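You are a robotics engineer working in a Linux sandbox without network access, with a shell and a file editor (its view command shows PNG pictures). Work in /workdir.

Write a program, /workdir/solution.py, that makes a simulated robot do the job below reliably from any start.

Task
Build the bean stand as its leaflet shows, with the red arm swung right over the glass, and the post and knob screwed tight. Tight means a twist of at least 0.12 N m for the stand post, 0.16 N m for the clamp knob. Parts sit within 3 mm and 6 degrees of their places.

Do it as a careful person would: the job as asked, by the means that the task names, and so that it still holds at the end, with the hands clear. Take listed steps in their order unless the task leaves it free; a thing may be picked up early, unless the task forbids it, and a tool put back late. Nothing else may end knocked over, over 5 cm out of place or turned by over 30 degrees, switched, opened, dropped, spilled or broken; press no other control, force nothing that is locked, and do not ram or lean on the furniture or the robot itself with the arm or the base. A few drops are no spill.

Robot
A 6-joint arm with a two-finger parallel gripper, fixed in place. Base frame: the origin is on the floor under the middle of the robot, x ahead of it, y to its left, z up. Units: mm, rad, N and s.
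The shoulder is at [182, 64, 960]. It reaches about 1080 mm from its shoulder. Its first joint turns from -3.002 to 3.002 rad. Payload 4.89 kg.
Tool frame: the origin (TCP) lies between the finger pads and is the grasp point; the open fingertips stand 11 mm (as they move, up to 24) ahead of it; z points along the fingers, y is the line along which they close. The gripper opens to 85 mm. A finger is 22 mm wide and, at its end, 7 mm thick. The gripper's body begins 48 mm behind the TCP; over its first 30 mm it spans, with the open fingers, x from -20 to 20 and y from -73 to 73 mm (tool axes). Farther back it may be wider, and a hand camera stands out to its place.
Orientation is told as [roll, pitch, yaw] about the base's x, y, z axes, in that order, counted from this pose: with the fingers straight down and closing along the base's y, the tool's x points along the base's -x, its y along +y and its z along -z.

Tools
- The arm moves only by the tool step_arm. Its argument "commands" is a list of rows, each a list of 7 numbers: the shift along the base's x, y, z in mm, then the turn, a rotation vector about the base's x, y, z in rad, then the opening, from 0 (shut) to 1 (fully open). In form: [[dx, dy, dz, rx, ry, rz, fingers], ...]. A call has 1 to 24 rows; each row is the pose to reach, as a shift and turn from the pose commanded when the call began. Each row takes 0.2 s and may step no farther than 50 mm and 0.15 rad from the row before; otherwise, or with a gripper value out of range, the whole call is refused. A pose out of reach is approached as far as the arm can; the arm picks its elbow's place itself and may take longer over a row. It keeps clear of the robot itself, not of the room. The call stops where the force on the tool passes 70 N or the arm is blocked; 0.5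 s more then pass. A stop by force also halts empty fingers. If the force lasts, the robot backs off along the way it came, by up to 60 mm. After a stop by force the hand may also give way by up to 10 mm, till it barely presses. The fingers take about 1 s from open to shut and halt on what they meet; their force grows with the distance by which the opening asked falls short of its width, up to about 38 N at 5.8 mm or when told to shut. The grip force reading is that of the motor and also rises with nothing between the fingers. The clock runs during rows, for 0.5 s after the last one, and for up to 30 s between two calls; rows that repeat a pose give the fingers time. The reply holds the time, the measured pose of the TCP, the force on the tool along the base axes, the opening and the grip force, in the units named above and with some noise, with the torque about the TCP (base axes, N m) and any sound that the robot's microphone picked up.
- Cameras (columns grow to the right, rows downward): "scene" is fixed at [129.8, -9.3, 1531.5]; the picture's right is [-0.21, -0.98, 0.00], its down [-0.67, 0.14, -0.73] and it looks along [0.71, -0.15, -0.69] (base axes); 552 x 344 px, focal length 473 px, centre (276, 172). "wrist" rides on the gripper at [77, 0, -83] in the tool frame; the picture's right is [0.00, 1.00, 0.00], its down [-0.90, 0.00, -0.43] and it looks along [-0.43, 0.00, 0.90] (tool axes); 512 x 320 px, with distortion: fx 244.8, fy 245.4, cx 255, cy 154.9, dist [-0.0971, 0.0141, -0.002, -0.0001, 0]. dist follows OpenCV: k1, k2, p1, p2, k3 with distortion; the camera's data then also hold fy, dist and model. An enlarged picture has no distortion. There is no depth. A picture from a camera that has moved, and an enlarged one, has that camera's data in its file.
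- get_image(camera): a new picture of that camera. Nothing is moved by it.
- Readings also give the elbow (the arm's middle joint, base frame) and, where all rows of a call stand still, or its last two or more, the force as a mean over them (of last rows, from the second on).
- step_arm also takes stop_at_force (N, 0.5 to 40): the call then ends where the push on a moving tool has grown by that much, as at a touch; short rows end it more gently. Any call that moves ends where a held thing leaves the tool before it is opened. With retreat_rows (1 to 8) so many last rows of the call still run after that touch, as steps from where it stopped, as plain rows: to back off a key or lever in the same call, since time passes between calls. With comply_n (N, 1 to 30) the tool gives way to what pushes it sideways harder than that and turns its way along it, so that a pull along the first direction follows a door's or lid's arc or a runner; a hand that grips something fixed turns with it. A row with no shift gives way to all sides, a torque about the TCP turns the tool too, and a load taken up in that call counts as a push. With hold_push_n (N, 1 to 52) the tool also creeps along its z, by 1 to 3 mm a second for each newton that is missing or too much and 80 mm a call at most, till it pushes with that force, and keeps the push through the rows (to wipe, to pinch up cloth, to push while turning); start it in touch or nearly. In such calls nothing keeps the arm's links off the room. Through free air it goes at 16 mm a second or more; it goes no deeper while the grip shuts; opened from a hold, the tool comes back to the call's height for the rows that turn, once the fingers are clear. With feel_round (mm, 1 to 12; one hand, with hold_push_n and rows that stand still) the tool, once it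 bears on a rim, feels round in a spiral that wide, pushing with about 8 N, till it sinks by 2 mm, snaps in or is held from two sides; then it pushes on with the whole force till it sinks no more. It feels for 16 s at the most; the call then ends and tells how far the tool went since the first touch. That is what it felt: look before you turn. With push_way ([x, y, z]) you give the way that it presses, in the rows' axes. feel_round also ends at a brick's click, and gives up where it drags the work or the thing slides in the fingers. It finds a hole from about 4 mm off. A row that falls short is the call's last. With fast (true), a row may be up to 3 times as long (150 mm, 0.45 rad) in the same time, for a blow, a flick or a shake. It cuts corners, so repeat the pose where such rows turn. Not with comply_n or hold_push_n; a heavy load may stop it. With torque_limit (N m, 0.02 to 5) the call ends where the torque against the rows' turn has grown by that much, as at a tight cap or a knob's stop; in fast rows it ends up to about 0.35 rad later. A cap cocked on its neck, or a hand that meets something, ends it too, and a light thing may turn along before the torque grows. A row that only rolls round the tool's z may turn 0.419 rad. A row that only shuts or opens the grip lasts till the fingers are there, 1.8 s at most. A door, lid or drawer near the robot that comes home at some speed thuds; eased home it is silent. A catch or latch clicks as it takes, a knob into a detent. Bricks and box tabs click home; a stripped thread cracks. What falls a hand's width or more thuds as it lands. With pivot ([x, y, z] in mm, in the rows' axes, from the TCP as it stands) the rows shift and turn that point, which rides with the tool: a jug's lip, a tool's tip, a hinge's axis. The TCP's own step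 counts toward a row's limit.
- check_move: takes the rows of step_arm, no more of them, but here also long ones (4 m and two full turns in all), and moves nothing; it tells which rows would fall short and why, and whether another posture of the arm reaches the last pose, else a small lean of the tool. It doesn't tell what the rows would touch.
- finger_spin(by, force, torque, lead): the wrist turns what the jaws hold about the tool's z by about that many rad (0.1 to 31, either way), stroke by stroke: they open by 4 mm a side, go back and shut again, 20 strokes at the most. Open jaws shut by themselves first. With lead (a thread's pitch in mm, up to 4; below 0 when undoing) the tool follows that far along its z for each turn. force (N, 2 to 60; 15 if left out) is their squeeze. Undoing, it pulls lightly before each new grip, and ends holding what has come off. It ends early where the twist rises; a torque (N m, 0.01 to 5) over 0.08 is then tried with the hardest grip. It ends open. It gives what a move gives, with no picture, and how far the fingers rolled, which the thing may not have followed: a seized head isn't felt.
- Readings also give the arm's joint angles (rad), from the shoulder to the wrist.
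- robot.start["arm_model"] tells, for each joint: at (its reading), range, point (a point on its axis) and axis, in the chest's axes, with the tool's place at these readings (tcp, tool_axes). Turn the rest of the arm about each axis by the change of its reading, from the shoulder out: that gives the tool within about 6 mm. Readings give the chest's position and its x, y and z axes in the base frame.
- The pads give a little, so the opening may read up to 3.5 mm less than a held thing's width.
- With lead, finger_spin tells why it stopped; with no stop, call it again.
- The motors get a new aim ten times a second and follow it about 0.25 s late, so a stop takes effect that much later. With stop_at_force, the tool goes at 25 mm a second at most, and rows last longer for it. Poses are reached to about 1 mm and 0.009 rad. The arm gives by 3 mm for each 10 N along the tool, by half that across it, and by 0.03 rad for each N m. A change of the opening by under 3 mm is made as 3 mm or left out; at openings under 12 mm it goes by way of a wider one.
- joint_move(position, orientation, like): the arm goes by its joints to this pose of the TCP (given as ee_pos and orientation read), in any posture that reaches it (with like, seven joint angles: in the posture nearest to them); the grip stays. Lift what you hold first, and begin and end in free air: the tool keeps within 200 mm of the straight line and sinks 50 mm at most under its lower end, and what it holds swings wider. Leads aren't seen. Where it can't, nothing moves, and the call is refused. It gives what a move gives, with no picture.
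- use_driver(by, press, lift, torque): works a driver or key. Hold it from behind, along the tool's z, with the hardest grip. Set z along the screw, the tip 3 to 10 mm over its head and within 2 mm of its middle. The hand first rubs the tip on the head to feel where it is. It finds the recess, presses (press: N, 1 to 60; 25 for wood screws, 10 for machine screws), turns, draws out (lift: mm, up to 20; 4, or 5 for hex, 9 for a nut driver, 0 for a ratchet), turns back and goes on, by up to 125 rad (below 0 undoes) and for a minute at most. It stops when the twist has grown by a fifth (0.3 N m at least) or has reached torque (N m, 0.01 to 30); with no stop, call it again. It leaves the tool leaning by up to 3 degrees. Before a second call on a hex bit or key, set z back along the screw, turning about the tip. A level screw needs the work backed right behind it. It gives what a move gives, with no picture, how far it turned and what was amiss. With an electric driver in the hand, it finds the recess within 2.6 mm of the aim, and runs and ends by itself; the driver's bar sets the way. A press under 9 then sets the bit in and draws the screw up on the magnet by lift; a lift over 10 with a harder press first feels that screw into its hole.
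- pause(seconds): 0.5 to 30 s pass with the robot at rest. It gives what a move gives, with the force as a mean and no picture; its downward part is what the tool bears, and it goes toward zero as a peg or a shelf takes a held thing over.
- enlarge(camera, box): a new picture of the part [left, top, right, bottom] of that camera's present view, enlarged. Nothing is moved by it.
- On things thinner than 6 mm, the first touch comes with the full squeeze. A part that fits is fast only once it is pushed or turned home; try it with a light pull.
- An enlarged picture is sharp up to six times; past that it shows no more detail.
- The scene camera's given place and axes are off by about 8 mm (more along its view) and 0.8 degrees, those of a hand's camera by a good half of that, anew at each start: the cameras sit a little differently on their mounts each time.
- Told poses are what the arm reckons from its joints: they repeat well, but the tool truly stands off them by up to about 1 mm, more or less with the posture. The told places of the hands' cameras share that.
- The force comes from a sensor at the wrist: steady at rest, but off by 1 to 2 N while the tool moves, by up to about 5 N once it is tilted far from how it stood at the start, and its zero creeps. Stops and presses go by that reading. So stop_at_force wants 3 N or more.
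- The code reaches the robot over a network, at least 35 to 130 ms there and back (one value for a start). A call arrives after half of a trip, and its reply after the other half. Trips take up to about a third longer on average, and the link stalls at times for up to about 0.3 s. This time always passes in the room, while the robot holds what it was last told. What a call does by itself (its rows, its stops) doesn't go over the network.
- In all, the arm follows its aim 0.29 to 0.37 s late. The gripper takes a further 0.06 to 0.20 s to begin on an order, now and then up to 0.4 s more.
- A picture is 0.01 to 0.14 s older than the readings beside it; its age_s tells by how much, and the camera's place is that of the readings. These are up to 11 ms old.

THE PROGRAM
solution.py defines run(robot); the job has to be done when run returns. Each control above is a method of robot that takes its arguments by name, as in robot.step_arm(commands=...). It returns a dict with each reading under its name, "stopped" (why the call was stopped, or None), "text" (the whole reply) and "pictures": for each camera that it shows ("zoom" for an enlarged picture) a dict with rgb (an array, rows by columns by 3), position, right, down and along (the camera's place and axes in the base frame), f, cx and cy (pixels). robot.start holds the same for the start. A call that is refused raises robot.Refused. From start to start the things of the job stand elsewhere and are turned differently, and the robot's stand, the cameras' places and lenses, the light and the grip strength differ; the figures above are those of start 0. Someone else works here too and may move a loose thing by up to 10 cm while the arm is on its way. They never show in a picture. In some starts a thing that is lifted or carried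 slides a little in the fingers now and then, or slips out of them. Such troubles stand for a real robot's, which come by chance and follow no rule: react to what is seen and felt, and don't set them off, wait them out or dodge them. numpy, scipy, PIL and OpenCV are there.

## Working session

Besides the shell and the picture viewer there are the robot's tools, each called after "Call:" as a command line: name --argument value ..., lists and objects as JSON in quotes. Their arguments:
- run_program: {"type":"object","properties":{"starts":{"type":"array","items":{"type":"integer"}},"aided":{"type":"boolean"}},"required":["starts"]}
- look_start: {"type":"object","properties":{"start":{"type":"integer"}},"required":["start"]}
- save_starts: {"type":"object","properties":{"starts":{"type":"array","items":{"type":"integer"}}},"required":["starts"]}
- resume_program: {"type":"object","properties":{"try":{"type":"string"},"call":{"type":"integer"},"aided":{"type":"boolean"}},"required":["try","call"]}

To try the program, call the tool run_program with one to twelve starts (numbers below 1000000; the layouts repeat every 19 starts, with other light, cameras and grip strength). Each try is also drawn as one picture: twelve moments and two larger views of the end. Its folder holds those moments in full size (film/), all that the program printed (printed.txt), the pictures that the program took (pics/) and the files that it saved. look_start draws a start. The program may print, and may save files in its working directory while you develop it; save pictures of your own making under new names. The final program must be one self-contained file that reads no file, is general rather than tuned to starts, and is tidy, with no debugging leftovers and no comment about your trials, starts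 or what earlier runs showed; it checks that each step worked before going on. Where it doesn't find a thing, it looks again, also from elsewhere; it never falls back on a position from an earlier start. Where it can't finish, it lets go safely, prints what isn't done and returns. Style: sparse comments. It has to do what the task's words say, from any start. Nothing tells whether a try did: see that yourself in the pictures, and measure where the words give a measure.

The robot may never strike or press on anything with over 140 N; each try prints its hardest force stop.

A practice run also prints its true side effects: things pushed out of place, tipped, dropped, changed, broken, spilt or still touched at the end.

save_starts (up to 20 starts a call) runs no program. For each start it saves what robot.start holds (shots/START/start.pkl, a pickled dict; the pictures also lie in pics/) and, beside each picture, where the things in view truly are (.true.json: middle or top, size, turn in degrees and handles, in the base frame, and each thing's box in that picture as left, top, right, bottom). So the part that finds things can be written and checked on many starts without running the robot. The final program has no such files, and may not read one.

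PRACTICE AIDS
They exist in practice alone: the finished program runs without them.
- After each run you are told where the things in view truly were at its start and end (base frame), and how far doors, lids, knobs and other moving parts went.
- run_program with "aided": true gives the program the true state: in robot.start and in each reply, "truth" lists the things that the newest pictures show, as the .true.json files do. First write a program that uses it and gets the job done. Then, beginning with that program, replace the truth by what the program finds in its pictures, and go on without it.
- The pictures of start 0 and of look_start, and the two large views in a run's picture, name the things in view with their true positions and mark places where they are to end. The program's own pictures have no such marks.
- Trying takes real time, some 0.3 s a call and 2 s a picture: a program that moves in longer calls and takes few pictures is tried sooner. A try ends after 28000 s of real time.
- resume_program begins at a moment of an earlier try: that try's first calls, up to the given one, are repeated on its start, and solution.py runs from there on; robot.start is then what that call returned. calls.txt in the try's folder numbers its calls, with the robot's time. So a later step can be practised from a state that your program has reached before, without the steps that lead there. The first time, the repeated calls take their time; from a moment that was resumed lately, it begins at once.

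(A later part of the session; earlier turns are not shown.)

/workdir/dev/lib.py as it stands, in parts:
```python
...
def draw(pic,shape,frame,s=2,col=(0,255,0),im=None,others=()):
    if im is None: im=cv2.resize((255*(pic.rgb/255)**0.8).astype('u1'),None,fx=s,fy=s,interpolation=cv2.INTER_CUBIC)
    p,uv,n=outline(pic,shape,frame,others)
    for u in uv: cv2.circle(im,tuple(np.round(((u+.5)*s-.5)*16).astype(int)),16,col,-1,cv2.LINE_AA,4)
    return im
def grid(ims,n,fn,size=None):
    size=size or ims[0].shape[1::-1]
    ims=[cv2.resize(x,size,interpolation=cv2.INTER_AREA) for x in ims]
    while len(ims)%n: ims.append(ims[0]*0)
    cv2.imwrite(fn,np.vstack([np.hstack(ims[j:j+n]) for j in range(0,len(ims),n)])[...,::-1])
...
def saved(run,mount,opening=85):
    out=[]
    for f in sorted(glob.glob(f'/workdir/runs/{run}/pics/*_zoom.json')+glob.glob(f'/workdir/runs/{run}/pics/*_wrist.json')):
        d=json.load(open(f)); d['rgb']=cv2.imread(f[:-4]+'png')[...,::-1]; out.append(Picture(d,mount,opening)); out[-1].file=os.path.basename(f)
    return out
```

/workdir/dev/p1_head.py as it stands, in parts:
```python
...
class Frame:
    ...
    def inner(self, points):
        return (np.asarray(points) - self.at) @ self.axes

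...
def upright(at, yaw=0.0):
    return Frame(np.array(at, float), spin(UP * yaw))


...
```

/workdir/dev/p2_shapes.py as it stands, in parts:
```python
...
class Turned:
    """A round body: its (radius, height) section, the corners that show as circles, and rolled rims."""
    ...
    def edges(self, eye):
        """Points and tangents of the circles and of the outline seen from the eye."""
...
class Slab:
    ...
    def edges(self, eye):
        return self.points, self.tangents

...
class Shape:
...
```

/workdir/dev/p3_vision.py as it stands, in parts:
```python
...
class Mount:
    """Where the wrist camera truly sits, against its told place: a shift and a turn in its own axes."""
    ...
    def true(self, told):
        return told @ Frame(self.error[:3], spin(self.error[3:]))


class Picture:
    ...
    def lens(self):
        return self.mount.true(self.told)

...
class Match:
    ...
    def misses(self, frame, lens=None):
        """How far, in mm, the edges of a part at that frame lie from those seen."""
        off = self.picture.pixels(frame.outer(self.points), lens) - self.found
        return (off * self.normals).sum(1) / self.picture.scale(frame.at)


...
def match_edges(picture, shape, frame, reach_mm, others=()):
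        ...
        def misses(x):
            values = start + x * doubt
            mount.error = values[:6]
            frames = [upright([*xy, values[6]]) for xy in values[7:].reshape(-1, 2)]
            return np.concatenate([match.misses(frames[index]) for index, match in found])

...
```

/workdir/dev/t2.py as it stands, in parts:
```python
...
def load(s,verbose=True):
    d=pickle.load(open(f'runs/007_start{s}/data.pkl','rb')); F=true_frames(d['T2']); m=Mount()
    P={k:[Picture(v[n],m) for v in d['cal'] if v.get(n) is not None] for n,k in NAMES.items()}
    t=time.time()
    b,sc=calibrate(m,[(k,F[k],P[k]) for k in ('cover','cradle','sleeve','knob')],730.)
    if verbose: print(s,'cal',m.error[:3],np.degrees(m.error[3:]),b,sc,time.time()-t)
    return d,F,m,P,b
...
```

```bash
cd /workdir; cat dev/p7_job.py dev/debug.py dev/aided_main.py dev/lib.py dev/notes.py
```

```text
# ---------------------------------------------------------------- the job

@dataclass
class Grasp:
    width: float   # between the pads
    tips: float    # height of the fingertips over the part's foot
    depth: float   # from the fingertips to the middle of the contact
    x: float = 0.0  # along the part


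GRASPS = {
    "cradle": Grasp(58, 8.5, 8), "glass": Grasp(57, 47, 18), "post": Grasp(12, 82, 18),
    "sleeve": Grasp(21.5, 8, 11), "arm": Grasp(14, 3.5, 5, x=42), "knob": Grasp(35.7, 5, 7),
    "hopper": Grasp(56, 58, 13), "rod": Grasp(12, 76, 14), "cover": Grasp(23.5, 12.5, 5.5),
}


@dataclass
class Seat:
    on: str        # the part that takes it
    x: float       # where along that part
    height: float  # of its foot over that part's foot, when home
    entry: float   # how far above home it first meets anything
    twist: float = 0.0


SEATS = {
    "cradle": Seat("base", SPAN, 14.0, 5), "glass": Seat("cradle", 0, 3.0, 21),
    "post": Seat("base", 0, 14.0, 9.5, twist=0.12), "sleeve": Seat("post", 0, 70.8, 62),
    "arm": Seat("post", 0, 100.8, 32), "knob": Seat("post", 0, 122.8, 9.5, twist=0.16),
    "hopper": Seat("arm", SPAN, -16.0, 30), "rod": Seat("hopper", 0, 22.0, 63), "cover": Seat("hopper", 0, 78.8, 49),
}
THREAD_PITCH = 1.25


def in_hand(name, tilt, flip=False):
    """A part's frame in the tool's, when it is taken upright with the tool tilted so."""
    grasp = GRASPS[name]
    height = grasp.tips + grasp.depth * np.cos(tilt) + 8 * abs(np.sin(tilt))
    axes = tool_frame([0, 0, 0, 0, tilt]).axes.T @ spin(UP * np.pi * flip)
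    contact = np.array([0, 0, tip_reach(grasp.width) - grasp.depth])
    return Frame(contact - axes @ [grasp.x, 0, height], axes)


def pose_for(hold, foot, yaw):
    """The pose that stands a held part upright with its foot at that point."""
    axis = FINGERS_DOWN @ hold.axes[:, 2]
    pose = np.array([0, 0, 0, yaw, -np.arctan2(axis[0], axis[2])])
    pose[:3] = foot - tool_frame(pose).outer(hold.at)
    return pose


class Job:
    def __init__(self, robot):
        self.robot, self.hand, self.mount = robot, Hand(robot), Mount()
        self.linkage = self.hand.linkage
        self.lens_data = robot.start["pictures"]["wrist"]
        self.bench = BENCH_GUESS
        self.frames = {}
        self.fixtures = np.empty((0, 3))
        self.held, self.hold = None, None
        self.done = []

    # ---- looking

    def view(self):
        data = self.robot.get_image(camera="wrist")["pictures"]["wrist"]
        return Picture(data, self.mount, self.hand.opening)

    def expected_view(self, tool, opening):
        """The picture's geometry with the tool at that frame."""
        lens = tool @ Frame(LENS_AT, LENS_AXES.T)
        data = dict(self.lens_data, position=lens.at, right=lens.axes[:, 0], down=lens.axes[:, 1],
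                    along=lens.axes[:, 2])
        return Picture(data, self.mount, opening)

    def close_up(self, points, margin=5.0):
        """An enlarged picture that takes in these points."""
        whole = self.expected_view(self.hand.measured, self.hand.opening)
        uv = np.clip(whole.pixels(points), 0, whole.size)
        half = (uv.max(0) - uv.min(0)) / 2 + margin * whole.scale(points.mean(0)) + 2
        half = whole.size / 2 * np.clip((2 * half / whole.size).max(), 1 / 6, 0.98)
        middle = np.clip((uv.max(0) + uv.min(0)) / 2, half + 1, whole.size - half - 1)
        box = [int(v) for v in (*(middle - half), *(middle + half))]
        data = self.robot.enlarge(camera="wrist", box=box)["pictures"]["zoom"]
        return Picture(data, self.mount, self.hand.opening)

    def picture_of(self, shape, frame, margin=5.0):
        whole = self.expected_view(self.hand.measured, self.hand.opening)
        points = outline(whole, shape, frame)[0]
        if len(points) < 12:
            raise Trouble("the part is out of view")
        return self.close_up(frame.outer(points), margin)

    def screens(self, name, tool):
        """The other parts that may hide some of this one."""
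        near = [(SHAPES[other], frame) for other, frame in self.frames.items()
                if other not in (name, self.held) and not SHAPES[other].clear
                and name in self.frames and apart(frame.at, self.frames[name].at) < 200]
        if self.held not in (None, name):
            near.append((SHAPES[self.held], tool @ self.hold))
        return near

    def measure(self, name, slide=4.0, loose=False, shape=None):
        """Fits a standing part in an enlarged picture; loose frees its height and lean too."""
        shape, frame = shape or SHAPES[name], self.frames[name]
        picture = self.picture_of(shape, frame, slide + 3)
        others = self.screens(name, picture.tool)
        frame = slide_onto(picture, shape, frame, slide, others)
        turn = 0.03 if name in ("base", "arm") else 0
        doubt = [2, 2, 2, 0.03, 0.03, turn] if loose else [2, 2, 0, 0, 0, turn]
        frame, share, _ = fit_part([picture], shape, frame, doubt, others=others)
        note("measure", name, picture, shape, frame, share, others)
        if share < 0.3:
            raise Trouble(f"the {name} is not where it was expected")
        return frame

    def measure_hold(self):
        """Sees how the held part sits in the fingers."""
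        shape = SHAPES[self.held]
        picture = self.picture_of(shape, self.hand.measured @ self.hold, 8.0)
        tool = picture.tool
        frame, share, _ = fit_part([picture], shape, tool @ self.hold, [2, 0.4, 2, 0.004, 0.04, 0.004],
                                   (2.5, 1.5, 0.8, 0.5), tool.axes)
        hold = tool.inverse() @ frame
        note("hold", self.held, picture, shape, frame, share, (), hold.at - self.hold.at,
             np.degrees(Rotation.from_matrix(hold.axes @ self.hold.axes.T).as_rotvec()))
        if share < 0.3:
            raise Trouble(f"the {self.held} is not seen in the fingers")
        self.hold = hold
        return tool

    # ---- planning

    def relief(self, without=()):
        tops = [frame.outer(SHAPES[name].cover) for name, frame in self.frames.items()
                if name not in without and name != self.held]
        return Relief(np.vstack([self.fixtures, *tops]), self.bench)

    def travel(self, goal):
        """Goes to a pose over everything on the way, but no higher than that needs."""
        relief = self.relief()
        points = hand_points(self.hand.opening)
        if self.held:
            points = np.vstack([points, self.hold.outer(SHAPES[self.held].cover[::5] * [1, 1, 0])])
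        start = self.hand.pose
        for tuck in (0, 40, 80, 140, 200):
            stops = [start, goal]
            if tuck:
                inner = [self.tucked(pose, tuck) for pose in stops]
                stops = [start, *inner, goal]
            way = np.vstack([np.linspace(a, b, int(apart(a, b) / 12 + abs(a[3] - b[3]) / 0.1) + 2)
                             for a, b in zip(stops[:-1], stops[1:])])
            height = max(start[2], goal[2], *(pose[2] + relief.rise(tool_frame(pose).outer(points)) for pose in way))
            way[:, 2] = height
            if min(self.linkage.spare(pose) for pose in way) > 0:
                break
        else:
            raise Trouble("no way within reach")
        stops = [np.array([*pose[:2], height, *pose[3:]]) for pose in stops]
        if not self.hand.go(*stops, goal, step=32.0 if self.held else 48.0):
            raise Trouble("stopped on the way: " + self.hand.reading["text"].splitlines()[-1])

    def tucked(self, pose, by):
        """The pose drawn in toward the robot, if it lies far out."""
        out = pose[:2] - self.linkage.pivot[:2]
        radius = min(np.linalg.norm(out), self.linkage.length + 50 - by)
        return np.array([*(self.linkage.pivot[:2] + unit(out) * radius), *pose[2:]])

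    def choose_yaw(self, relief, hold, foot, opening, rise, yaws=None, sweep=(0.0,), sight=None):
        """The best yaw for having a part, held so, at that foot: its cost and itself."""
        points = hand_points(opening)
        bearing = self.linkage.bearing(foot)
        if yaws is None:
            yaws = bearing + np.arange(-22, 23) * 0.13
        else:
            yaws = [bearing + wrap(yaw - bearing) for yaw in yaws]
        best = (np.inf, None)
        for yaw in yaws:
            poses = [pose_for(hold, foot, yaw + turn) for turn in sweep]
            spare = min(self.linkage.spare(pose + [0, 0, up, 0, 0]) for pose in poses for up in (0, rise))
            if spare < 0:
                continue
            room = min(relief.clearance(tool_frame(pose).outer(points)) for pose in poses)
            if room < 0:
                continue
            cost = 60 / (room + 2) + 40 / (spare + 4) + 0.5 * abs(yaw - bearing)
            if cost < best[0] and sight is not None:
                eye = tool_frame(poses[0] + [0, 0, rise, 0, 0]).outer(LENS_AT)
                cost += 3 * (relief.rise(np.linspace(sight, eye, 30)[8:]) > 15)
            best = min(best, (cost, yaw), key=lambda choice: choice[0])
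        return best

    def home(self, name):
        """The frame at which a part is to end."""
        seat = SEATS[name]
        under = self.frames[seat.on]
        foot = under.outer([seat.x, 0, seat.height])
        toward = self.frames["cradle"].at - foot
        return upright(foot, np.arctan2(toward[1], toward[0]) if name == "arm" else 0.0)

    def look_height(self, name):
        grasp = GRASPS[name]
        return SHAPES[name].height - grasp.tips + 45

    def choose_place(self, name, hold):
        seat, home = SEATS[name], self.home(name)
        yaws = [home.yaw - (tool_frame(pose_for(hold, home.at, 0.0)) @ hold).yaw] if name == "arm" else None
        sweep = (0.0, -0.9, 0.9) if seat.twist else (0.0,)
        relief = self.relief([name, *self.done, "base"] if name == "arm" else [name, seat.on, "base", "rod", "post"])
        return self.choose_yaw(relief, hold, home.at, GRASPS[name].width + 14, seat.entry + 25, yaws, sweep)

    def choose_grasp(self, name):
        """The hold and the yaw for taking a part, such that it can be put in as it is held."""
        frame, grasp = self.frames[name], GRASPS[name]
        relief = self.relief([name])
        best = (np.inf, None, None)
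        for tilt in (0.0,) if SEATS[name].twist else (0.0, 0.15, -0.15, 0.3, -0.3, 0.42, -0.42, 0.52, 0.62, 0.72):
            for flip in (False, True) if name == "arm" else (False,):
                cost = 12 * abs(tilt) + 2 * (name == "arm" and flip)
                if cost + 5 > best[0]:
                    continue
                hold = in_hand(name, tilt, flip)
                yaws = [frame.yaw - np.pi * flip] if name == "arm" else None
                taking, yaw = self.choose_yaw(relief, hold, frame.at, min(grasp.width + 22, FULL_OPENING),
                                              self.look_height(name), yaws,
                                              sight=frame.at + UP * SHAPES[name].height)
                if yaw is not None:
                    cost += taking + self.choose_place(name, hold)[0]
                    best = min(best, (cost, hold, yaw), key=lambda choice: choice[0])
        if best[1] is None:
            raise Trouble(f"no way to take the {name}")
        return best[1:]

    # ---- handling

    def pick(self, name):
        hand, grasp = self.hand, GRASPS[name]
        hold, yaw = self.choose_grasp(name)
        hand.grip(min(grasp.width + 22, FULL_OPENING))
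        above = [0, 0, self.look_height(name), 0, 0]
        self.travel(pose_for(hold, self.frames[name].at, yaw) + above)
        before = self.frames[name]
        self.frames[name] = self.measure(name, 6.0)
        yaw += wrap(self.frames[name].yaw - before.yaw)
        goal = pose_for(hold, self.frames[name].at, yaw)
        hand.go(goal + above, goal + [0, 0, above[2] - 35, 0, 0])
        if not hand.go(goal, stop_at_force=6):
            raise Trouble(f"the fingers met something on the way down to the {name}")
        self.frames[name] = self.measure(name, 2.0)
        log("at grasp", name, hand.measured.inner(self.frames[name].at) - hold.at, hand.measured.at - goal[:3], goal[3:])
        hand.adopt()
        hand.go(pose_for(hold, self.frames[name].at, yaw))
        hand.grip(0)
        log("gripped", hand.measured.inner(self.frames[name].at) - hold.at, hand.opening, hand.reading["gripper_force"], hand.reading.get("mean force"))
        if abs(hand.opening - grasp.width + 0.8) > 3:
            raise Trouble(f"the fingers missed the {name}")
        self.held, self.hold = name, hold
        self.measure_hold()
        hand.go(hand.raised(38 if name in ("post", "rod", "hopper") else 15), step=15)

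    def bring(self, name):
        """Brings the held part to just over its seat."""
        hand, seat = self.hand, SEATS[name]
        yaw = self.choose_place(name, self.hold)[1]
        if yaw is None:
            raise Trouble(f"no way to put the {name} in as it is held")
        goal = pose_for(self.hold, self.home(name).at + UP * (seat.entry + 22), yaw)
        aside = np.array([*heading(yaw) * (SHAPES[name].bodies[0].radius + 15), 0, 0])
        aside = next((aside * k for k in (1, 0.6, 0.3) if self.linkage.spare(goal + aside * k) > 0), aside * 0)
        self.travel(goal + aside)
        self.frames[seat.on] = self.measure(seat.on, 4.0)
        self.measure_hold()
        home = self.home(name)
        if name == "arm":
            yaw += wrap(home.yaw - (tool_frame(pose_for(self.hold, home.at, yaw)) @ self.hold).yaw)
        goal = pose_for(self.hold, home.at + UP * (seat.entry + 4), yaw)
        hand.go(goal + [0, 0, 18, 0, 0], goal, step=20)
        for _ in range(2):
            tool = self.measure_hold()
            part = tool @ self.hold
            log("over seat", name, part.at - home.at, np.degrees(part.axes[:2, 2]))
            change = pose_for(self.hold, home.at + UP * (seat.entry + 4), yaw) - goal
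            hand.go(hand.pose + [*(home.at - part.at)[:2], 0, 0, 0])
        return home

    def insert(self, name):
        hand, seat = self.hand, SEATS[name]
        home = self.bring(name)
        hand.go(hand.raised(-(seat.entry + 4) - 4), step=4, stop_at_force=9)
        part = hand.measured @ self.hold
        log("inserted", name, part.at - home.at, hand.reading["contact_force"], hand.reading.get("mean force"), hand.reading["stopped"])
        if seat.twist:
            for _ in range(5):
                hand.reading = self.robot.finger_spin(by=20, force=30, torque=seat.twist * 1.6, lead=THREAD_PITCH)
                hand.adopt()
                log(hand.reading["text"], (hand.measured @ self.hold).at - home.at)
                if hand.reading["stopped"] or "twist" in hand.reading["text"]:
                    break
        hand.grip(GRASPS[name].width + 14)
        self.held = None
        self.frames[name] = home
        self.done.append(name)
        hand.go(hand.raised(self.look_height(name) - 15 + 25 * (name in ("sleeve", "cover"))), step=20)
        frame = self.measure(name, 3.0, loose=True)
        log("placed", name, frame.at - home.at, np.degrees(frame.axes[:2, 2]), np.degrees(wrap(frame.yaw - home.yaw)))
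        self.frames[name] = upright([*frame.at[:2], home.at[2]], frame.yaw)

    def calibrate_camera(self):
        """Looks at a few round parts from many sides to learn how the camera sits."""
        names = sorted(("cover", "cradle", "knob", "sleeve"), key=lambda n: apart(self.frames[n].at, self.linkage.pivot))
        name = next(n for n in names if n in ("cover", "cradle"))
        target = self.frames[name].at
        bearing = self.linkage.bearing(target)
        pictures = {n: [] for n in names}
        for yaw, tilt, distance, back in [(0, 0, 330, 0.1), (0, -0.35, 260, 0.0), (-1.5, 0, 230, 0), (-1.5, 0.45, 330, 0),
                                          (0, 0.45, 230, 0), (0, 0, 170, 0), (1.5, 0, 330, 0.1), (1.5, 0.45, 230, 0),
                                          (2.8, 0, 230, 0), (2.8, 0.45, 330, 0)]:
            pose = np.array([0, 0, 0, bearing + yaw, tilt])
            sight = unit(LENS_AXES[2] - back * LENS_AXES[1])
            pose[:3] = target - tool_frame(pose).outer(LENS_AT + distance * sight)
            if self.linkage.spare(pose) < 5 or self.relief().clearance(tool_frame(pose).outer(hand_points(85))) < 22:
                continue
            try:
                self.travel(pose)
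            except Trouble as trouble:
                log(trouble)
                continue
            whole = self.expected_view(self.hand.measured, self.hand.opening)
            seen = [n for n in names if whole.shows(self.frames[n].outer(circle(36, 15))).all()]
            for n in sorted(seen, key=lambda n: (n != name, len(pictures[n])))[:2]:
                pictures[n].append(self.picture_of(SHAPES[n], self.frames[n], 12))
        sightings = [(n, self.frames[n], pictures[n]) for n in names if len(pictures[n]) > 1]
        bench, scatter = calibrate(self.mount, sightings, self.bench)
        log("calibrated", self.mount.error[:3], np.degrees(self.mount.error[3:]), bench, scatter, [(n, len(p)) for n, _, p in sightings])
        for frame in self.frames.values():
            frame.at[2] += bench - self.bench
        self.bench = bench


import pickle, time, traceback
np.set_printoptions(precision=2, suppress=True, linewidth=200)
_N = [0]
def log(*a):
    print(*[round(float(x), 2) if isinstance(x, (float, np.floating)) else x for x in a])
def note(kind, name, pic, shape, frame, share, others, *more):
    _N[0] += 1
    log(f"  [{_N[0]}]", kind, name, frame.at, share, *more)
    im = cv2.resize((255 * (pic.rgb / 255) ** 0.8).astype('u1'), None, fx=1.5, fy=1.5, interpolation=cv2.INTER_CUBIC)
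    for u in outline(pic, shape, frame, others)[1]:
        cv2.circle(im, tuple(np.round(((u + .5) * 1.5 - .5) * 16).astype(int)), 16, (0, 255, 0), -1, cv2.LINE_AA, 4)
    cv2.putText(im, f"{_N[0]} {kind} {name} {share:.2f}", (5, 25), 0, 0.9, (255, 0, 255), 2)
    cv2.imwrite(f"n{_N[0]:03d}_{kind}_{name}.jpg", im[..., ::-1])
NAMES={'stand base':'base','glass cradle':'cradle','measuring glass':'glass','spacer sleeve':'sleeve','swing arm':'arm','bean hopper':'hopper','stopper rod':'rod','hopper cover':'cover','stand post':'post','clamp knob':'knob'}
def true_frames(T):
    out={}
    for t in T:
        k=NAMES.get(t['name'])
        if not k: continue
        yaw=np.radians(t['yaw']); p=np.array([*t['centre'][:2],t['foot_top_z'][0]])
        if k=='base': p=p-55*heading(yaw)
        if k=='arm': p=p-53*heading(yaw)
        out[k]=upright(p,yaw)
    return out
def run(robot):
    job = Job(robot)
    job.frames = true_frames(robot.start['truth'])
    P, Q = job.frames['post'].at, job.frames['rod'].at
    v = unit((Q - P) * [1, 1, 0]); u = np.cross(v, UP); O = P * [1, 1, 0] + UP * 730
    pts = [O + u * a + v * (250 + h * 0.55) + UP * h for a in np.arange(-46, 380, 4) for h in np.arange(0, 266, 4)]
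    pts += [O + u * a + v * b + UP * 35 for a in np.arange(-25, 26, 3) for b in np.arange(-30, 160, 3)]
    job.fixtures = np.array(pts)
    job.hand.go([*job.hand.pose[:2], 1060, 0, 0])
    job.calibrate_camera()
    for name in SEATS:
        job.pick(name)
        job.insert(name)
    job.hand.go(job.hand.raised(20))
import glob,pickle,sys,time
import numpy as np
np.set_printoptions(precision=2,suppress=True,linewidth=200)
for _f in sorted(glob.glob('/workdir/dev/p[0-9]_*.py')): exec(compile(open(_f).read(),_f,'exec'))
NAMES={'stand base':'base','glass cradle':'cradle','measuring glass':'glass','spacer sleeve':'sleeve','swing arm':'arm','bean hopper':'hopper','stopper rod':'rod','hopper cover':'cover','stand post':'post','clamp knob':'knob'}
def true_frames(T):
    out={}
    for n,k in NAMES.items():
        if n not in T: continue
        t=T[n]; yaw=np.radians(t['yaw']); p=np.array([*t['centre'][:2],t['foot_top_z'][0]])
        if k=='base': p=p-55*heading(yaw)
        if k=='arm': p=p-53*heading(yaw)
        out[k]=upright(p,yaw)
    return out
def draw(pic,shape,frame,s=2,col=(0,255,0),im=None,others=()):
    if im is None: im=cv2.resize((255*(pic.rgb/255)**0.8).astype('u1'),None,fx=s,fy=s,interpolation=cv2.INTER_CUBIC)
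    p,uv,n=outline(pic,shape,frame,others)
    for u in uv: cv2.circle(im,tuple(np.round(((u+.5)*s-.5)*16).astype(int)),16,col,-1,cv2.LINE_AA,4)
    return im
def grid(ims,n,fn,size=None):
    size=size or ims[0].shape[1::-1]
    ims=[cv2.resize(x,size,interpolation=cv2.INTER_AREA) for x in ims]
    while len(ims)%n: ims.append(ims[0]*0)
    cv2.imwrite(fn,np.vstack([np.hstack(ims[j:j+n]) for j in range(0,len(ims),n)])[...,::-1])
import json,os
def saved(run,mount,opening=85):
    out=[]
    for f in sorted(glob.glob(f'/workdir/runs/{run}/pics/*_zoom.json')+glob.glob(f'/workdir/runs/{run}/pics/*_wrist.json')):
        d=json.load(open(f)); d['rgb']=cv2.imread(f[:-4]+'png')[...,::-1]; out.append(Picture(d,mount,opening)); out[-1].file=os.path.basename(f)
    return out
import sys,glob,cv2,numpy as np
d=sys.argv[1]; ids=[]
for a in sys.argv[2:]:
    ids+=list(range(int(a.split('-')[0]),int(a.split('-')[-1])+1))
f=[x for i in ids for x in glob.glob(f'/workdir/runs/{d}/n{i:03d}_*.jpg')]
n=2 if len(f)<=4 else 3 if len(f)<=12 else 4
w={2:640,3:512,4:400}[n]
ims=[cv2.resize(cv2.imread(x),(w,w*5//8),interpolation=cv2.INTER_AREA) for x in f]
while len(ims)%n: ims.append(ims[0]*0)
cv2.imwrite('/workdir/v/a.png',np.vstack([np.hstack(ims[j:j+n]) for j in range(0,len(ims),n)]))
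```

```bash
cd /workdir; cat runs/008_start5/printed.txt | cut -c1-260; ls runs/008_start5/pics | head -100 | tr '\n' ' '; cat dev/t5.py
```

```text
calibrated [ 3.66 -3.62  2.76] [-0.03 -0.37  0.38] 730.6 0.1 [('sleeve', 2), ('cover', 10), ('cradle', 3)]
  [1] measure cradle [ 852.86 -136.83  730.6 ] 0.98
  [2] measure cradle [ 852.81 -137.29  730.6 ] 0.96
at grasp cradle [-0.25  0.02  0.47] [-0.06 -0.27  0.47] [-1.64 -0.  ]
gripped [-0.14  0.12 -0.43] 57.1 33.3 [0.43, 0.27, 0.71]
  [3] hold cradle [ 852.09 -137.09  730.55] 0.91 [ 0.56 -0.06 -0.14] [-0.07 -0.28 -0.  ]
  [4] measure base [803.46 108.29 730.6 ] 0.79
  [5] hold cradle [917.11  28.34 771.4 ] 0.91 [-0.   -0.06 -0.01] [-0.05 -0.11 -0.  ]
  [6] hold cradle [873.04  36.98 753.81] 0.92 [ 0.11  0.02 -0.09] [-0.03  0.07 -0.  ]
over seat cradle [-0.84 -0.31  9.21] [ 0.03 -0.14]
  [7] hold cradle [874.42  37.55 753.91] 0.94 [ 0.01 -0.    0.01] [-0.02 -0.01 -0.  ]
over seat cradle [0.54 0.26 9.31] [ 0.01 -0.14]
inserted cradle [ 0.86  0.3  -0.19] [0.4, 0.8, 7.5] None None
  [8] measure cradle [873.94  37.24 745.11] 0.91
placed cradle [ 0.06 -0.05  0.51] [ 0.24 -0.23] 0.0
  [9] measure glass [922.56 -65.73 730.6 ] 0.44
  [10] measure glass [923.4  -65.85 730.6 ] 0.55
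at grasp glass [-0.73 -0.45 -0.05] [ 0.34  0.33 -0.05] [-0.23 -0.  ]
gripped [ 0.77 -0.02  1.15] 54.3 31.8 [0.14, 0.43, 1.8]
  [11] hold glass [926.4  -67.21 731.04] 0.45 [-2.62 -0.25  0.49] [ 0.13 -1.83  0.  ]
  [12] measure cradle [874.29  37.45 744.6 ] 0.85
  [13] hold glass [917.65  31.79 790.03] 0.43 [-0.22 -0.06  0.17] [ 0.03 -0.1   0.  ]
  [14] hold glass [874.28  37.16 773.04] 0.44 [ 0.19  0.02 -0.25] [ 0.16 -0.03  0.01]
over seat glass [-0.02 -0.29 25.45] [-0.44  0.41]
  [15] hold glass [874.22  37.12 772.94] 0.45 [ 0.03 -0.04 -0.  ] [0.1  0.02 0.  ]
over seat glass [-0.07 -0.33 25.34] [-0.4   0.51]
inserted glass [ 1.28 -0.28  1.81] [0.8, 0.2, 0.9] None stopped in row 10: the force on the tool changed by as much as was asked; the commanded pose now lies on the row's line, as far along as the tool got
  [16] measure glass [872.48  37.48 748.55] 0.55
placed glass [-1.81  0.03  0.95] [0.57 0.27] -0.0
  [17] measure post [607.82  98.12 734.6 ] 0.79
  [18] measure post [607.95  97.86 734.6 ] 0.7
at grasp post [ 0.68 -0.52  0.1 ] [0.48 0.18 0.1 ] [ 0.33 -0.  ]
gripped [-0.79  0.4   0.1 ] 12.0 33.7 [0.2, 0.08, 0.47]
  [19] hold post [607.46  97.4  735.61] 0.51 [-0.66  0.23 -0.74] [-0.08 -0.3  -0.  ]
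  [20] measure base [802.9  108.56 730.6 ] 0.7
  [21] hold post [827.31 106.76 776.78] 0.83 [ 0.08  0.   -0.94] [-0.07 -0.37 -0.  ]
  [22] hold post [801.62 108.52 757.89] 0.78 [-0.   -0.   -0.09] [-0.01 -0.04 -0.  ]
over seat post [-1.27 -0.05 13.29] [ 0.02 -0.21]
  [23] hold post [803.25 109.22 757.91] 0.82 [ 0.01 -0.02 -0.04] [ 0.01 -0.01  0.  ]
over seat post [ 0.36  0.65 13.31] [ 0.03 -0.21]
inserted post [-0.07  0.39  5.62] [-2.0, 1.2, 1.6] None stopped in row 5: the force on the tool changed by as much as was asked; the commanded pose now lies on the row's line, as far along as the tool got
t: 190.8
ee_pos: [804.1, 108.7, 852.5]
orientation: [-0.002, -0.009, -2.653]
contact_force: [0.4, -0.2, 0.3]
mean force: [0.38, -0.21, 0.25]
moment: [0.03, 0.05, 0.0]
grip_width: 18.8
gripper_force: 0.1
joint angles: [-0.033, 0.754, 0.0, 1.278, 2.023, 1.573, 2.62]
elbow: [350.9, -2.9, 1270.1]
chest position: [0.1, -0.2, 959.9]
chest axes: [[1.0, 0.0, 0.0], [0.0, 1.0, 0.0], [0.0, 0.0, 1.0]]
fingers rolled: 18.326
strokes: 7 [-0.14 -0.58  3.13]
t: 237.1
ee_pos: [804.5, 109.9, 851.7]
orientation: [0.002, -0.002, -0.154]
contact_force: [0.5, 0.0, 0.1]
mean force: [0.51, 0.1, 0.22]
moment: [0.01, 0.06, -0.01]
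grip_width: 18.8
gripper_force: 0.1
joint angles: [-0.033, 0.752, 0.0, 1.286, 2.04, 1.569, 0.12]
elbow: [350.0, -3.1, 1269.9]
chest position: [0.1, -0.2, 959.9]
chest axes: [[1.0, 0.0, 0.0], [0.0, 1.0, 0.0], [0.0, 0.0, 1.0]]
fingers rolled: 4.485
strokes: 5
stopped: the twist at the wrist rose to the torque asked for [2.45 1.63 2.32]
  [24] measure post [804.36 109.65 745.72] 0.87
placed post [1.47 1.09 1.13] [-0.13  0.01] 0.0
  [25] measure sleeve [689.72  61.34 730.6 ] 0.97
  [26] measure sleeve [689.85  61.3  730.6 ] 0.96
at grasp sleeve [ 0.    0.23 -0.15] [ 0.08 -0.34 -0.16] [-0.38 -0.  ]
gripped [-0.03  0.14 -0.05] 21.6 34.0 [-0.03, 0.14, 0.78]
  [27] hold sleeve [689.26  61.02 730.98] 0.97 [-0.2  -0.02 -0.32] [-0.01 -0.41 -0.  ]
  [28] measure post [804.54 109.61 744.6 ] 0.91
  [29] hold sleeve [829.62 108.45 899.66] 0.97 [ 0.   -0.04 -0.05] [ 0.02 -0.11  0.  ]
  [30] hold sleeve [803.82 109.83 881.87] 0.98 [-0.1   0.01  0.09] [-0.01 -0.03 -0.  ]
over seat sleeve [-0.72  0.22 66.47] [-0.2   0.07]
  [31] hold sleeve [804.7  109.21 882.08] 0.98 [ 0.01  0.   -0.01] [-0. -0. -0.]
over seat sleeve [ 0.16 -0.41 66.68] [-0.19  0.08]
inserted sleeve [ 0.68  0.24 -1.46] [-0.4, 0.4, 5.1] None None
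  [32] measure sleeve [804.22 109.46 816.32] 0.93
placed sleeve [-0.32 -0.15  0.93] [-0.1   0.04] 0.0
  [33] measure arm [809.57 -67.86 730.6 ] 0.92
  [34] measure arm [809.5  -68.18 730.6 ] 0.9
at grasp arm [-0.07 -0.14  0.84] [0.09 0.09 0.92] [-0.4 -0. ]
gripped [-0.13  0.41 -0.16] 14.0 34.1 [0.48, 0.04, 0.66]
  [35] hold arm [808.95 -68.96 730.89] 0.99 [-0.13 -0.02 -0.32] [-0.   -0.01  0.  ]
  [36] measure post [802.47 109.18 744.6 ] 0.12
Traceback (most recent call last):
  File "solution.py", line 977, in run
    job.insert(name)
    ~~~~~~~~~~^^^^^^
  File "solution.py", line 889, in insert
    home = self.bring(name)
  File "solution.py", line 872, in bring
    self.frames[seat.on] = self.measure(seat.on, 4.0)
                           ~~~~~~~~~~~~^^^^^^^^^^^^^^
  File "solution.py", line 715, in measure
    raise Trouble(f"the {name} is not where it was expected")
<run_path>.Trouble: the post is not where it was expected
000_scene.json 000_scene.png 000_wrist.json 000_wrist.png 003_zoom.json 003_zoom.png 004_zoom.json 004_zoom.png 007_zoom.json 007_zoom.png 008_zoom.json 008_zoom.png 010_zoom.json 010_zoom.png 011_zoom.json 011_zoom.png 014_zoom.json 014_zoom.png 015_zoom.json 015_zoom.png 018_zoom.json 018_zoom.png 019_zoom.json 019_zoom.png 021_zoom.json 021_zoom.png 024_zoom.json 024_zoom.png 026_zoom.json 026_zoom.png 029_zoom.json 029_zoom.png 031_zoom.json 031_zoom.png 032_zoom.json 032_zoom.png 038_zoom.json 038_zoom.png 042_zoom.json 042_zoom.png 045_zoom.json 045_zoom.png 050_zoom.json 050_zoom.png 051_zoom.json 051_zoom.png 053_zoom.json 053_zoom.png 055_zoom.json 055_zoom.png 061_zoom.json 061_zoom.png 065_zoom.json 065_zoom.png 069_zoom.json 069_zoom.png 072_zoom.json 072_zoom.png 076_zoom.json 076_zoom.png 077_zoom.json 077_zoom.png 079_zoom.json 079_zoom.png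 081_zoom.json 081_zoom.png 087_zoom.json 087_zoom.png 091_zoom.json 091_zoom.png 095_zoom.json 095_zoom.png 098_zoom.json 098_zoom.png 102_zoom.json 102_zoom.png 103_zoom.json 103_zoom.png 105_zoom.json 105_zoom.png 107_zoom.json 107_zoom.png 116_zoom.json 116_zoom.png 119_zoom.json 119_zoom.png 122_zoom.json 122_zoom.png 126_zoom.json 126_zoom.png 129_zoom.json 129_zoom.png 130_zoom.json 130_zoom.png 132_zoom.json 132_zoom.png 134_zoom.json 134_zoom.png 140_zoom.json 140_zoom.png exec(open('/workdir/dev/lib.py').read())
m=Mount(); m.error=np.r_[3.66,-3.62,2.76,np.radians([-0.03,-0.37,0.38])]
P=saved('008_start5',m)[1+15:]
def glass(r,h,t,rb,rt,ri,hi): return Shape(Turned([(0,0),(rb,0),(rt,63),(0,63)],[(ri,hi)],beads=[(r,h,t)]),clear=True)
ps=[P[8],P[9],P[10]]; ps[2].opening=54
x=np.array([922.6,-65.7,27.7,64.8,2.3,24,27.7,22.5,3.5])
for it in range(6):
    S=glass(*x[2:]); f=upright([x[0],x[1],730.6])
    ms=[match_edges(p,S,f,1.2 if it<3 else 0.6) for p in ps[:2]]
    idx=[[np.argmin(np.linalg.norm(S.edges(f.inner(mm.picture.lens.at))[0]-q,axis=1)) for q in mm.points] for mm in ms]
    def res(y):
        S=glass(*y[2:]); f=upright([y[0],y[1],730.6]); o=[]
        for mm,ii in zip(ms,idx):
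            mm.points=S.edges(f.inner(mm.picture.lens.at))[0][ii]; o.append(mm.misses(f)*mm.weights)
        return np.r_[np.concatenate(o),(y-x)*0.3]
    x=least_squares(res,x,loss='cauchy',f_scale=0.2).x; print(x)
S=glass(*x[2:]); f=upright([x[0],x[1],730.6])
grid([draw(p,S,f,2) for p in ps[:2]]+[cv2.resize(p.rgb.astype('u1'),None,fx=2,fy=2) for p in ps[:2]],2,'v/a.png',(820,512))
```

View /workdir/start0/pics/000_scene.png

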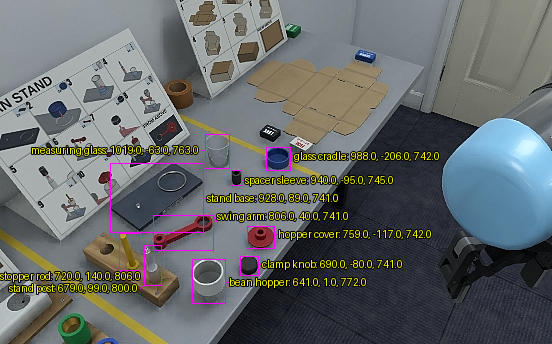

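```bash
cd /workdir; sed -i "s/\[1+15:\]/[1+16:]/" dev/t5.py; python3 dev/t5.py
```

```text
Traceback (most recent call last):
  File "/workdir/dev/t5.py", line 16, in <module>
    x=least_squares(res,x,loss='cauchy',f_scale=0.2).x; print(x)
      ~~~~~~~~~~~~~^^^^^^^^^^^^^^^^^^^^^^^^^^^^^^^^^
  File "/workdir/dev/t5.py", line 14, in res
    mm.points=S.edges(f.inner(mm.picture.lens.at))[0][ii]; o.append(mm.misses(f)*mm.weights)
              ~~~~~~~~~~~~~~~~~~~~~~~~~~~~~~~~~~~~~~~^^^^
IndexError: index 307 is out of bounds for axis 0 with size 307
```

View /workdir/v/a.png

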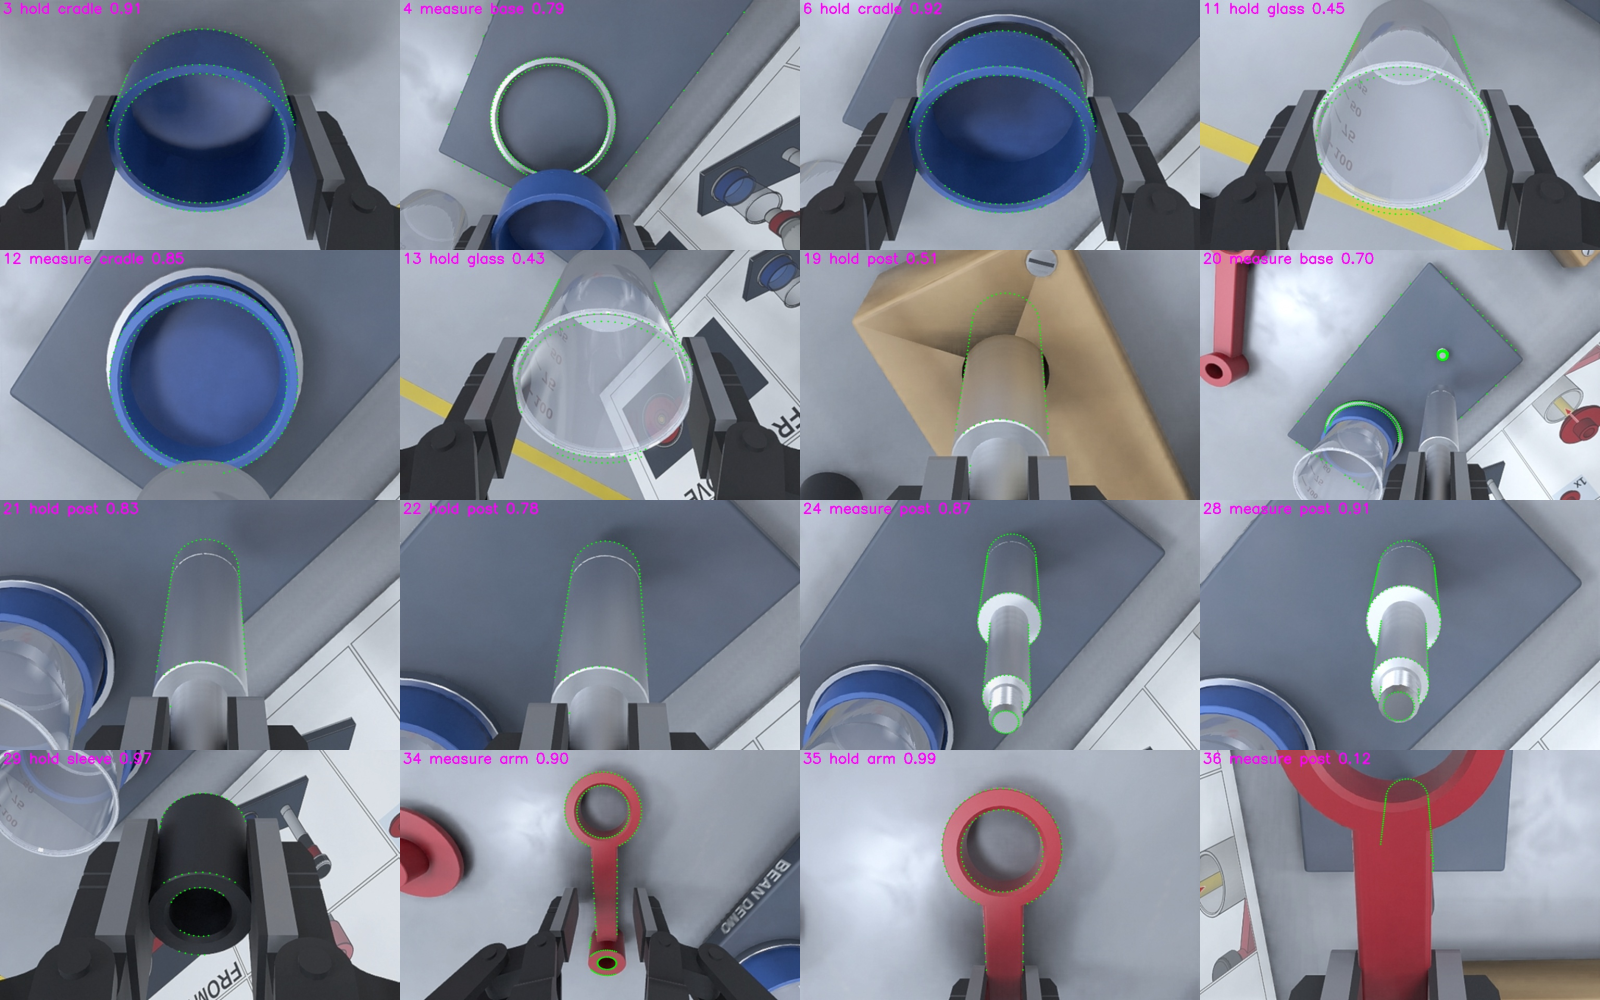

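```bash
cd /workdir; cat > dev/t5.py <<'E'
exec(open('/workdir/dev/lib.py').read())
_circle=circle
def circle(radius,height=0.0,count=24): return _circle(radius,height,90)
m=Mount(); m.error=np.r_[3.66,-3.62,2.76,np.radians([-0.03,-0.37,0.38])]
P=saved('008_start5',m)[1+16:]
def glass(r,h,t,rb,rt,ri,hi): return Shape(Turned([(0,0),(rb,0),(rt,63),(0,63)],[(ri,hi)],beads=[(r,h,t)]),clear=True)
ps=[P[8],P[9],P[10]]; ps[2].opening=54
x=np.array([922.6,-65.7,27.7,64.8,2.3,24,27.7,22.5,3.5])
for it in range(6):
    S=glass(*x[2:]); f=upright([x[0],x[1],730.6])
    ms=[match_edges(p,S,f,1.2 if it<3 else 0.6) for p in ps[:2]]
    idx=[[np.argmin(np.linalg.norm(S.edges(f.inner(mm.picture.lens.at))[0]-q,axis=1)) for q in mm.points] for mm in ms]
    def res(y):
        S=glass(*y[2:]); f=upright([y[0],y[1],730.6]); o=[]
        for mm,ii in zip(ms,idx):
            mm.points=S.edges(f.inner(mm.picture.lens.at))[0][ii]; o.append(mm.misses(f)*mm.weights)
        return np.r_[np.concatenate(o),(y-x)*0.3]
    x=least_squares(res,x,loss='cauchy',f_scale=0.2).x; print(x)
S=glass(*x[2:]); f=upright([x[0],x[1],730.6])
grid([draw(p,S,f,2) for p in ps[:2]]+[cv2.resize(p.rgb.astype('u1'),None,fx=2,fy=2) for p in ps[:2]],2,'v/a.png',(820,512))
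E
python3 dev/t5.py
```

```text
[921.95 -65.53  27.51  65.71   2.74  23.38  27.6   22.33   2.52]
[921.7  -65.52  27.59  65.85   2.77  23.25  27.49  22.99   1.52]
[921.61 -65.51  27.59  65.93   2.74  23.22  27.43  23.12   1.46]
[921.62 -65.51  27.6   65.91   2.76  23.21  27.47  23.12   1.45]
[921.61 -65.5   27.6   65.91   2.76  23.21  27.46  23.12   1.46]
[921.62 -65.5   27.6   65.91   2.76  23.21  27.46  23.12   1.46]
```

View /workdir/v/a.png

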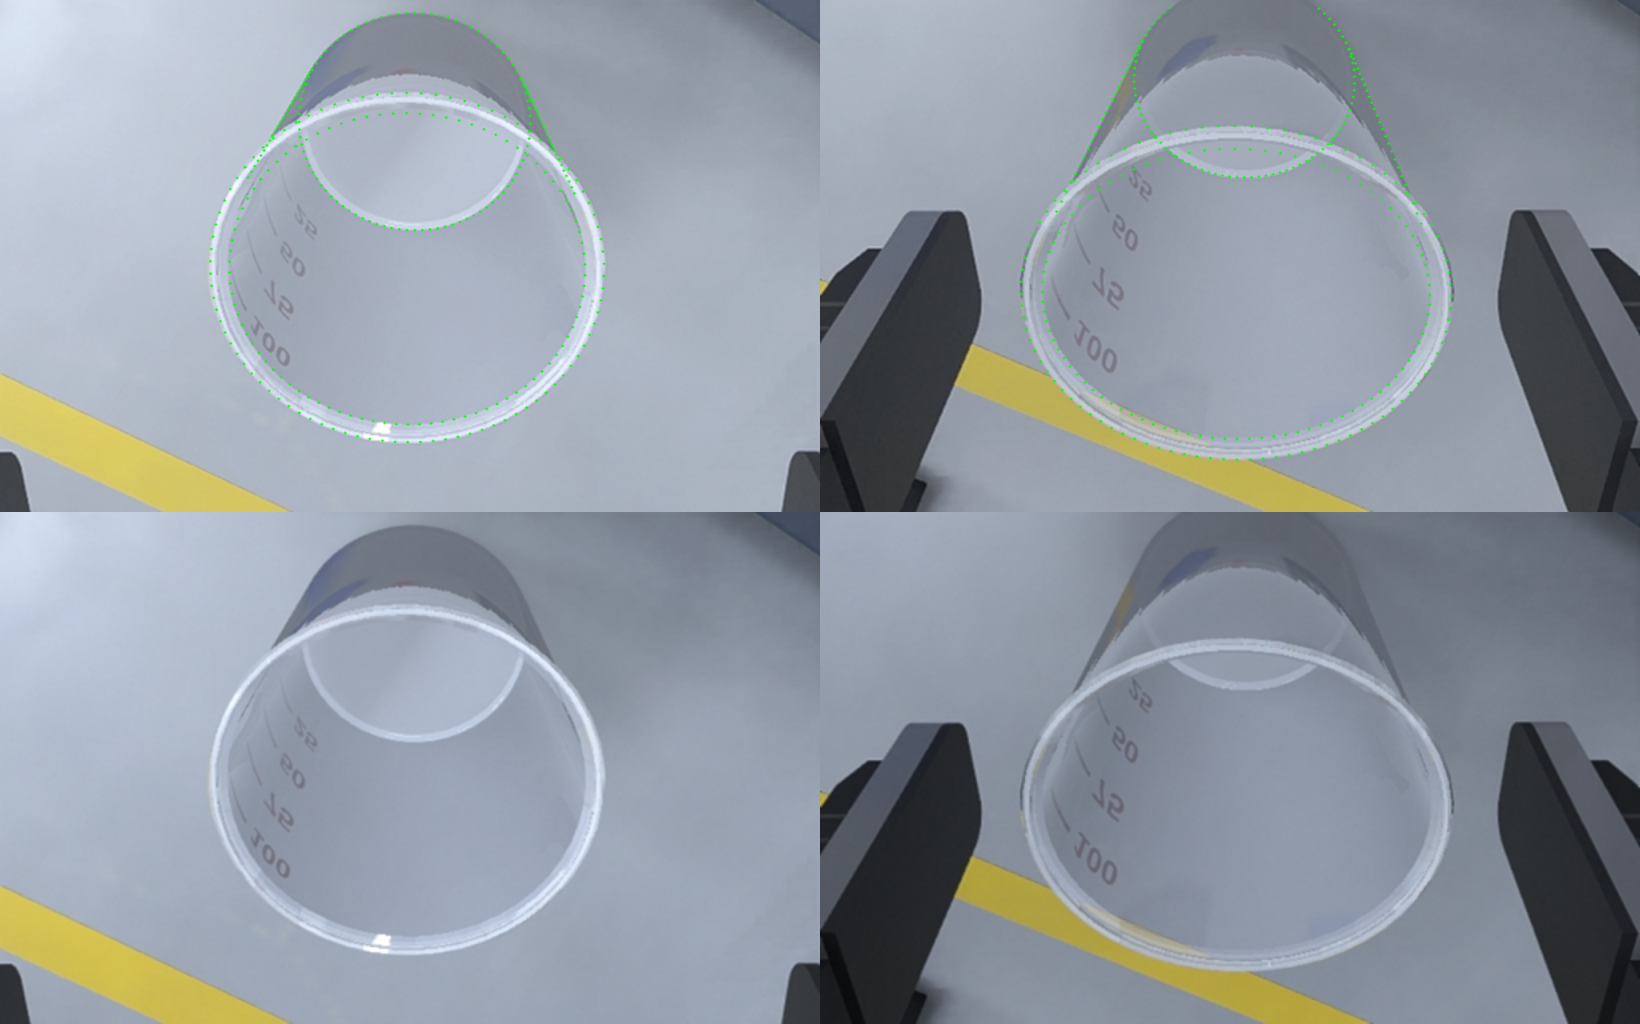

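```bash
cd /workdir; python3 - <<'E'
import json,glob
for f in glob.glob('shots/5/pics/*.true.json')[:1]:
    d=json.load(open(f))
    for t in (d if isinstance(d,list) else d['things']): print(t)
E
```

```text
{'name': 'stand base', 'centre': [843.0, 71.0, 741.0], 'size': [190.0, 100.0, 23.0], 'yaw': -45.0, 'tilt': 0, 'foot_top_z': [730.0, 753.0], 'box': [206, 188, 300, 261]}
{'name': 'glass cradle', 'centre': [853.0, -135.0, 742.0], 'size': [58.0, 58.0, 24.0], 'yaw': 78.0, 'tilt': 0, 'foot_top_z': [730.0, 754.0], 'box': [160, 219, 175, 246]}
{'name': 'measuring glass', 'centre': [923.0, -64.0, 763.0], 'size': [58.0, 58.0, 66.0], 'yaw': 12.0, 'tilt': 0, 'foot_top_z': [730.0, 796.0], 'box': [177, 244, 207, 283]}
{'name': 'spacer sleeve', 'centre': [690.0, 62.0, 745.0], 'size': [22.0, 21.0, 30.0], 'yaw': -139.0, 'tilt': 0, 'foot_top_z': [730.0, 760.0], 'box': [240, 161, 253, 178]}
{'name': 'swing arm', 'centre': [761.0, -46.0, 741.0], 'size': [132.0, 38.0, 22.0], 'yaw': 158.0, 'tilt': 0, 'foot_top_z': [730.0, 752.0], 'box': [180, 169, 212, 226]}
{'name': 'bean hopper', 'centre': [613.0, 197.0, 772.0], 'size': [56.0, 56.0, 85.0], 'yaw': 104.0, 'tilt': 0, 'foot_top_z': [730.0, 815.0], 'box': [310, 122, 351, 163]}
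{'name': 'stopper rod', 'centre': [649.0, 140.0, 806.0], 'size': [23.0, 23.0, 105.0], 'yaw': -45.0, 'tilt': 0, 'foot_top_z': [754.0, 859.0], 'box': [283, 148, 303, 185]}
{'name': 'hopper cover', 'centre': [697.0, -142.0, 742.0], 'size': [57.0, 57.0, 24.0], 'yaw': -74.0, 'tilt': 0, 'foot_top_z': [730.0, 754.0], 'box': [129, 158, 158, 184]}
{'name': 'stand post', 'centre': [608.0, 99.0, 800.0], 'size': [20.0, 20.0, 132.0], 'yaw': -45.0, 'tilt': 0, 'foot_top_z': [734.0, 866.0], 'box': [261, 126, 275, 161]}
{'name': 'clamp knob', 'centre': [631.0, -2.0, 741.0], 'size': [36.0, 36.0, 21.0], 'yaw': 69.0, 'tilt': 0, 'foot_top_z': [730.0, 751.0], 'box': [200, 128, 221, 150]}
{'name': 'blue bulb adapter', 'centre': [458.0, 172.0, 777.0], 'size': [41.0, 41.0, 81.0], 'yaw': -45.0, 'tilt': 0, 'foot_top_z': [736.0, 817.0], 'box': [305, 15, 345, 51]}
{'name': 'green bulb adapter', 'centre': [514.0, 228.0, 777.0], 'size': [41.0, 41.0, 81.0], 'yaw': -45.0, 'tilt': 0, 'foot_top_z': [736.0, 817.0], 'box': [338, 61, 380, 95]}
{'name': 'red bulb', 'centre': [397.0, 233.0, 772.0], 'size': [45.0, 45.0, 76.0], 'yaw': -45.0, 'tilt': 0, 'foot_top_z': [734.0, 810.0], 'box': [352, -28, 393, 6]}
{'name': 'blue bulb', 'centre': [453.0, 289.0, 772.0], 'size': [45.0, 45.0, 76.0], 'yaw': -45.0, 'tilt': 0, 'foot_top_z': [734.0, 810.0], 'box': [383, 14, 424, 52]}
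{'name': 'yellow bulb adapter', 'centre': [392.0, 350.0, 777.0], 'size': [41.0, 41.0, 81.0], 'yaw': -45.0, 'tilt': 0, 'foot_top_z': [736.0, 817.0], 'box': [427, -23, 489, 10]}
```

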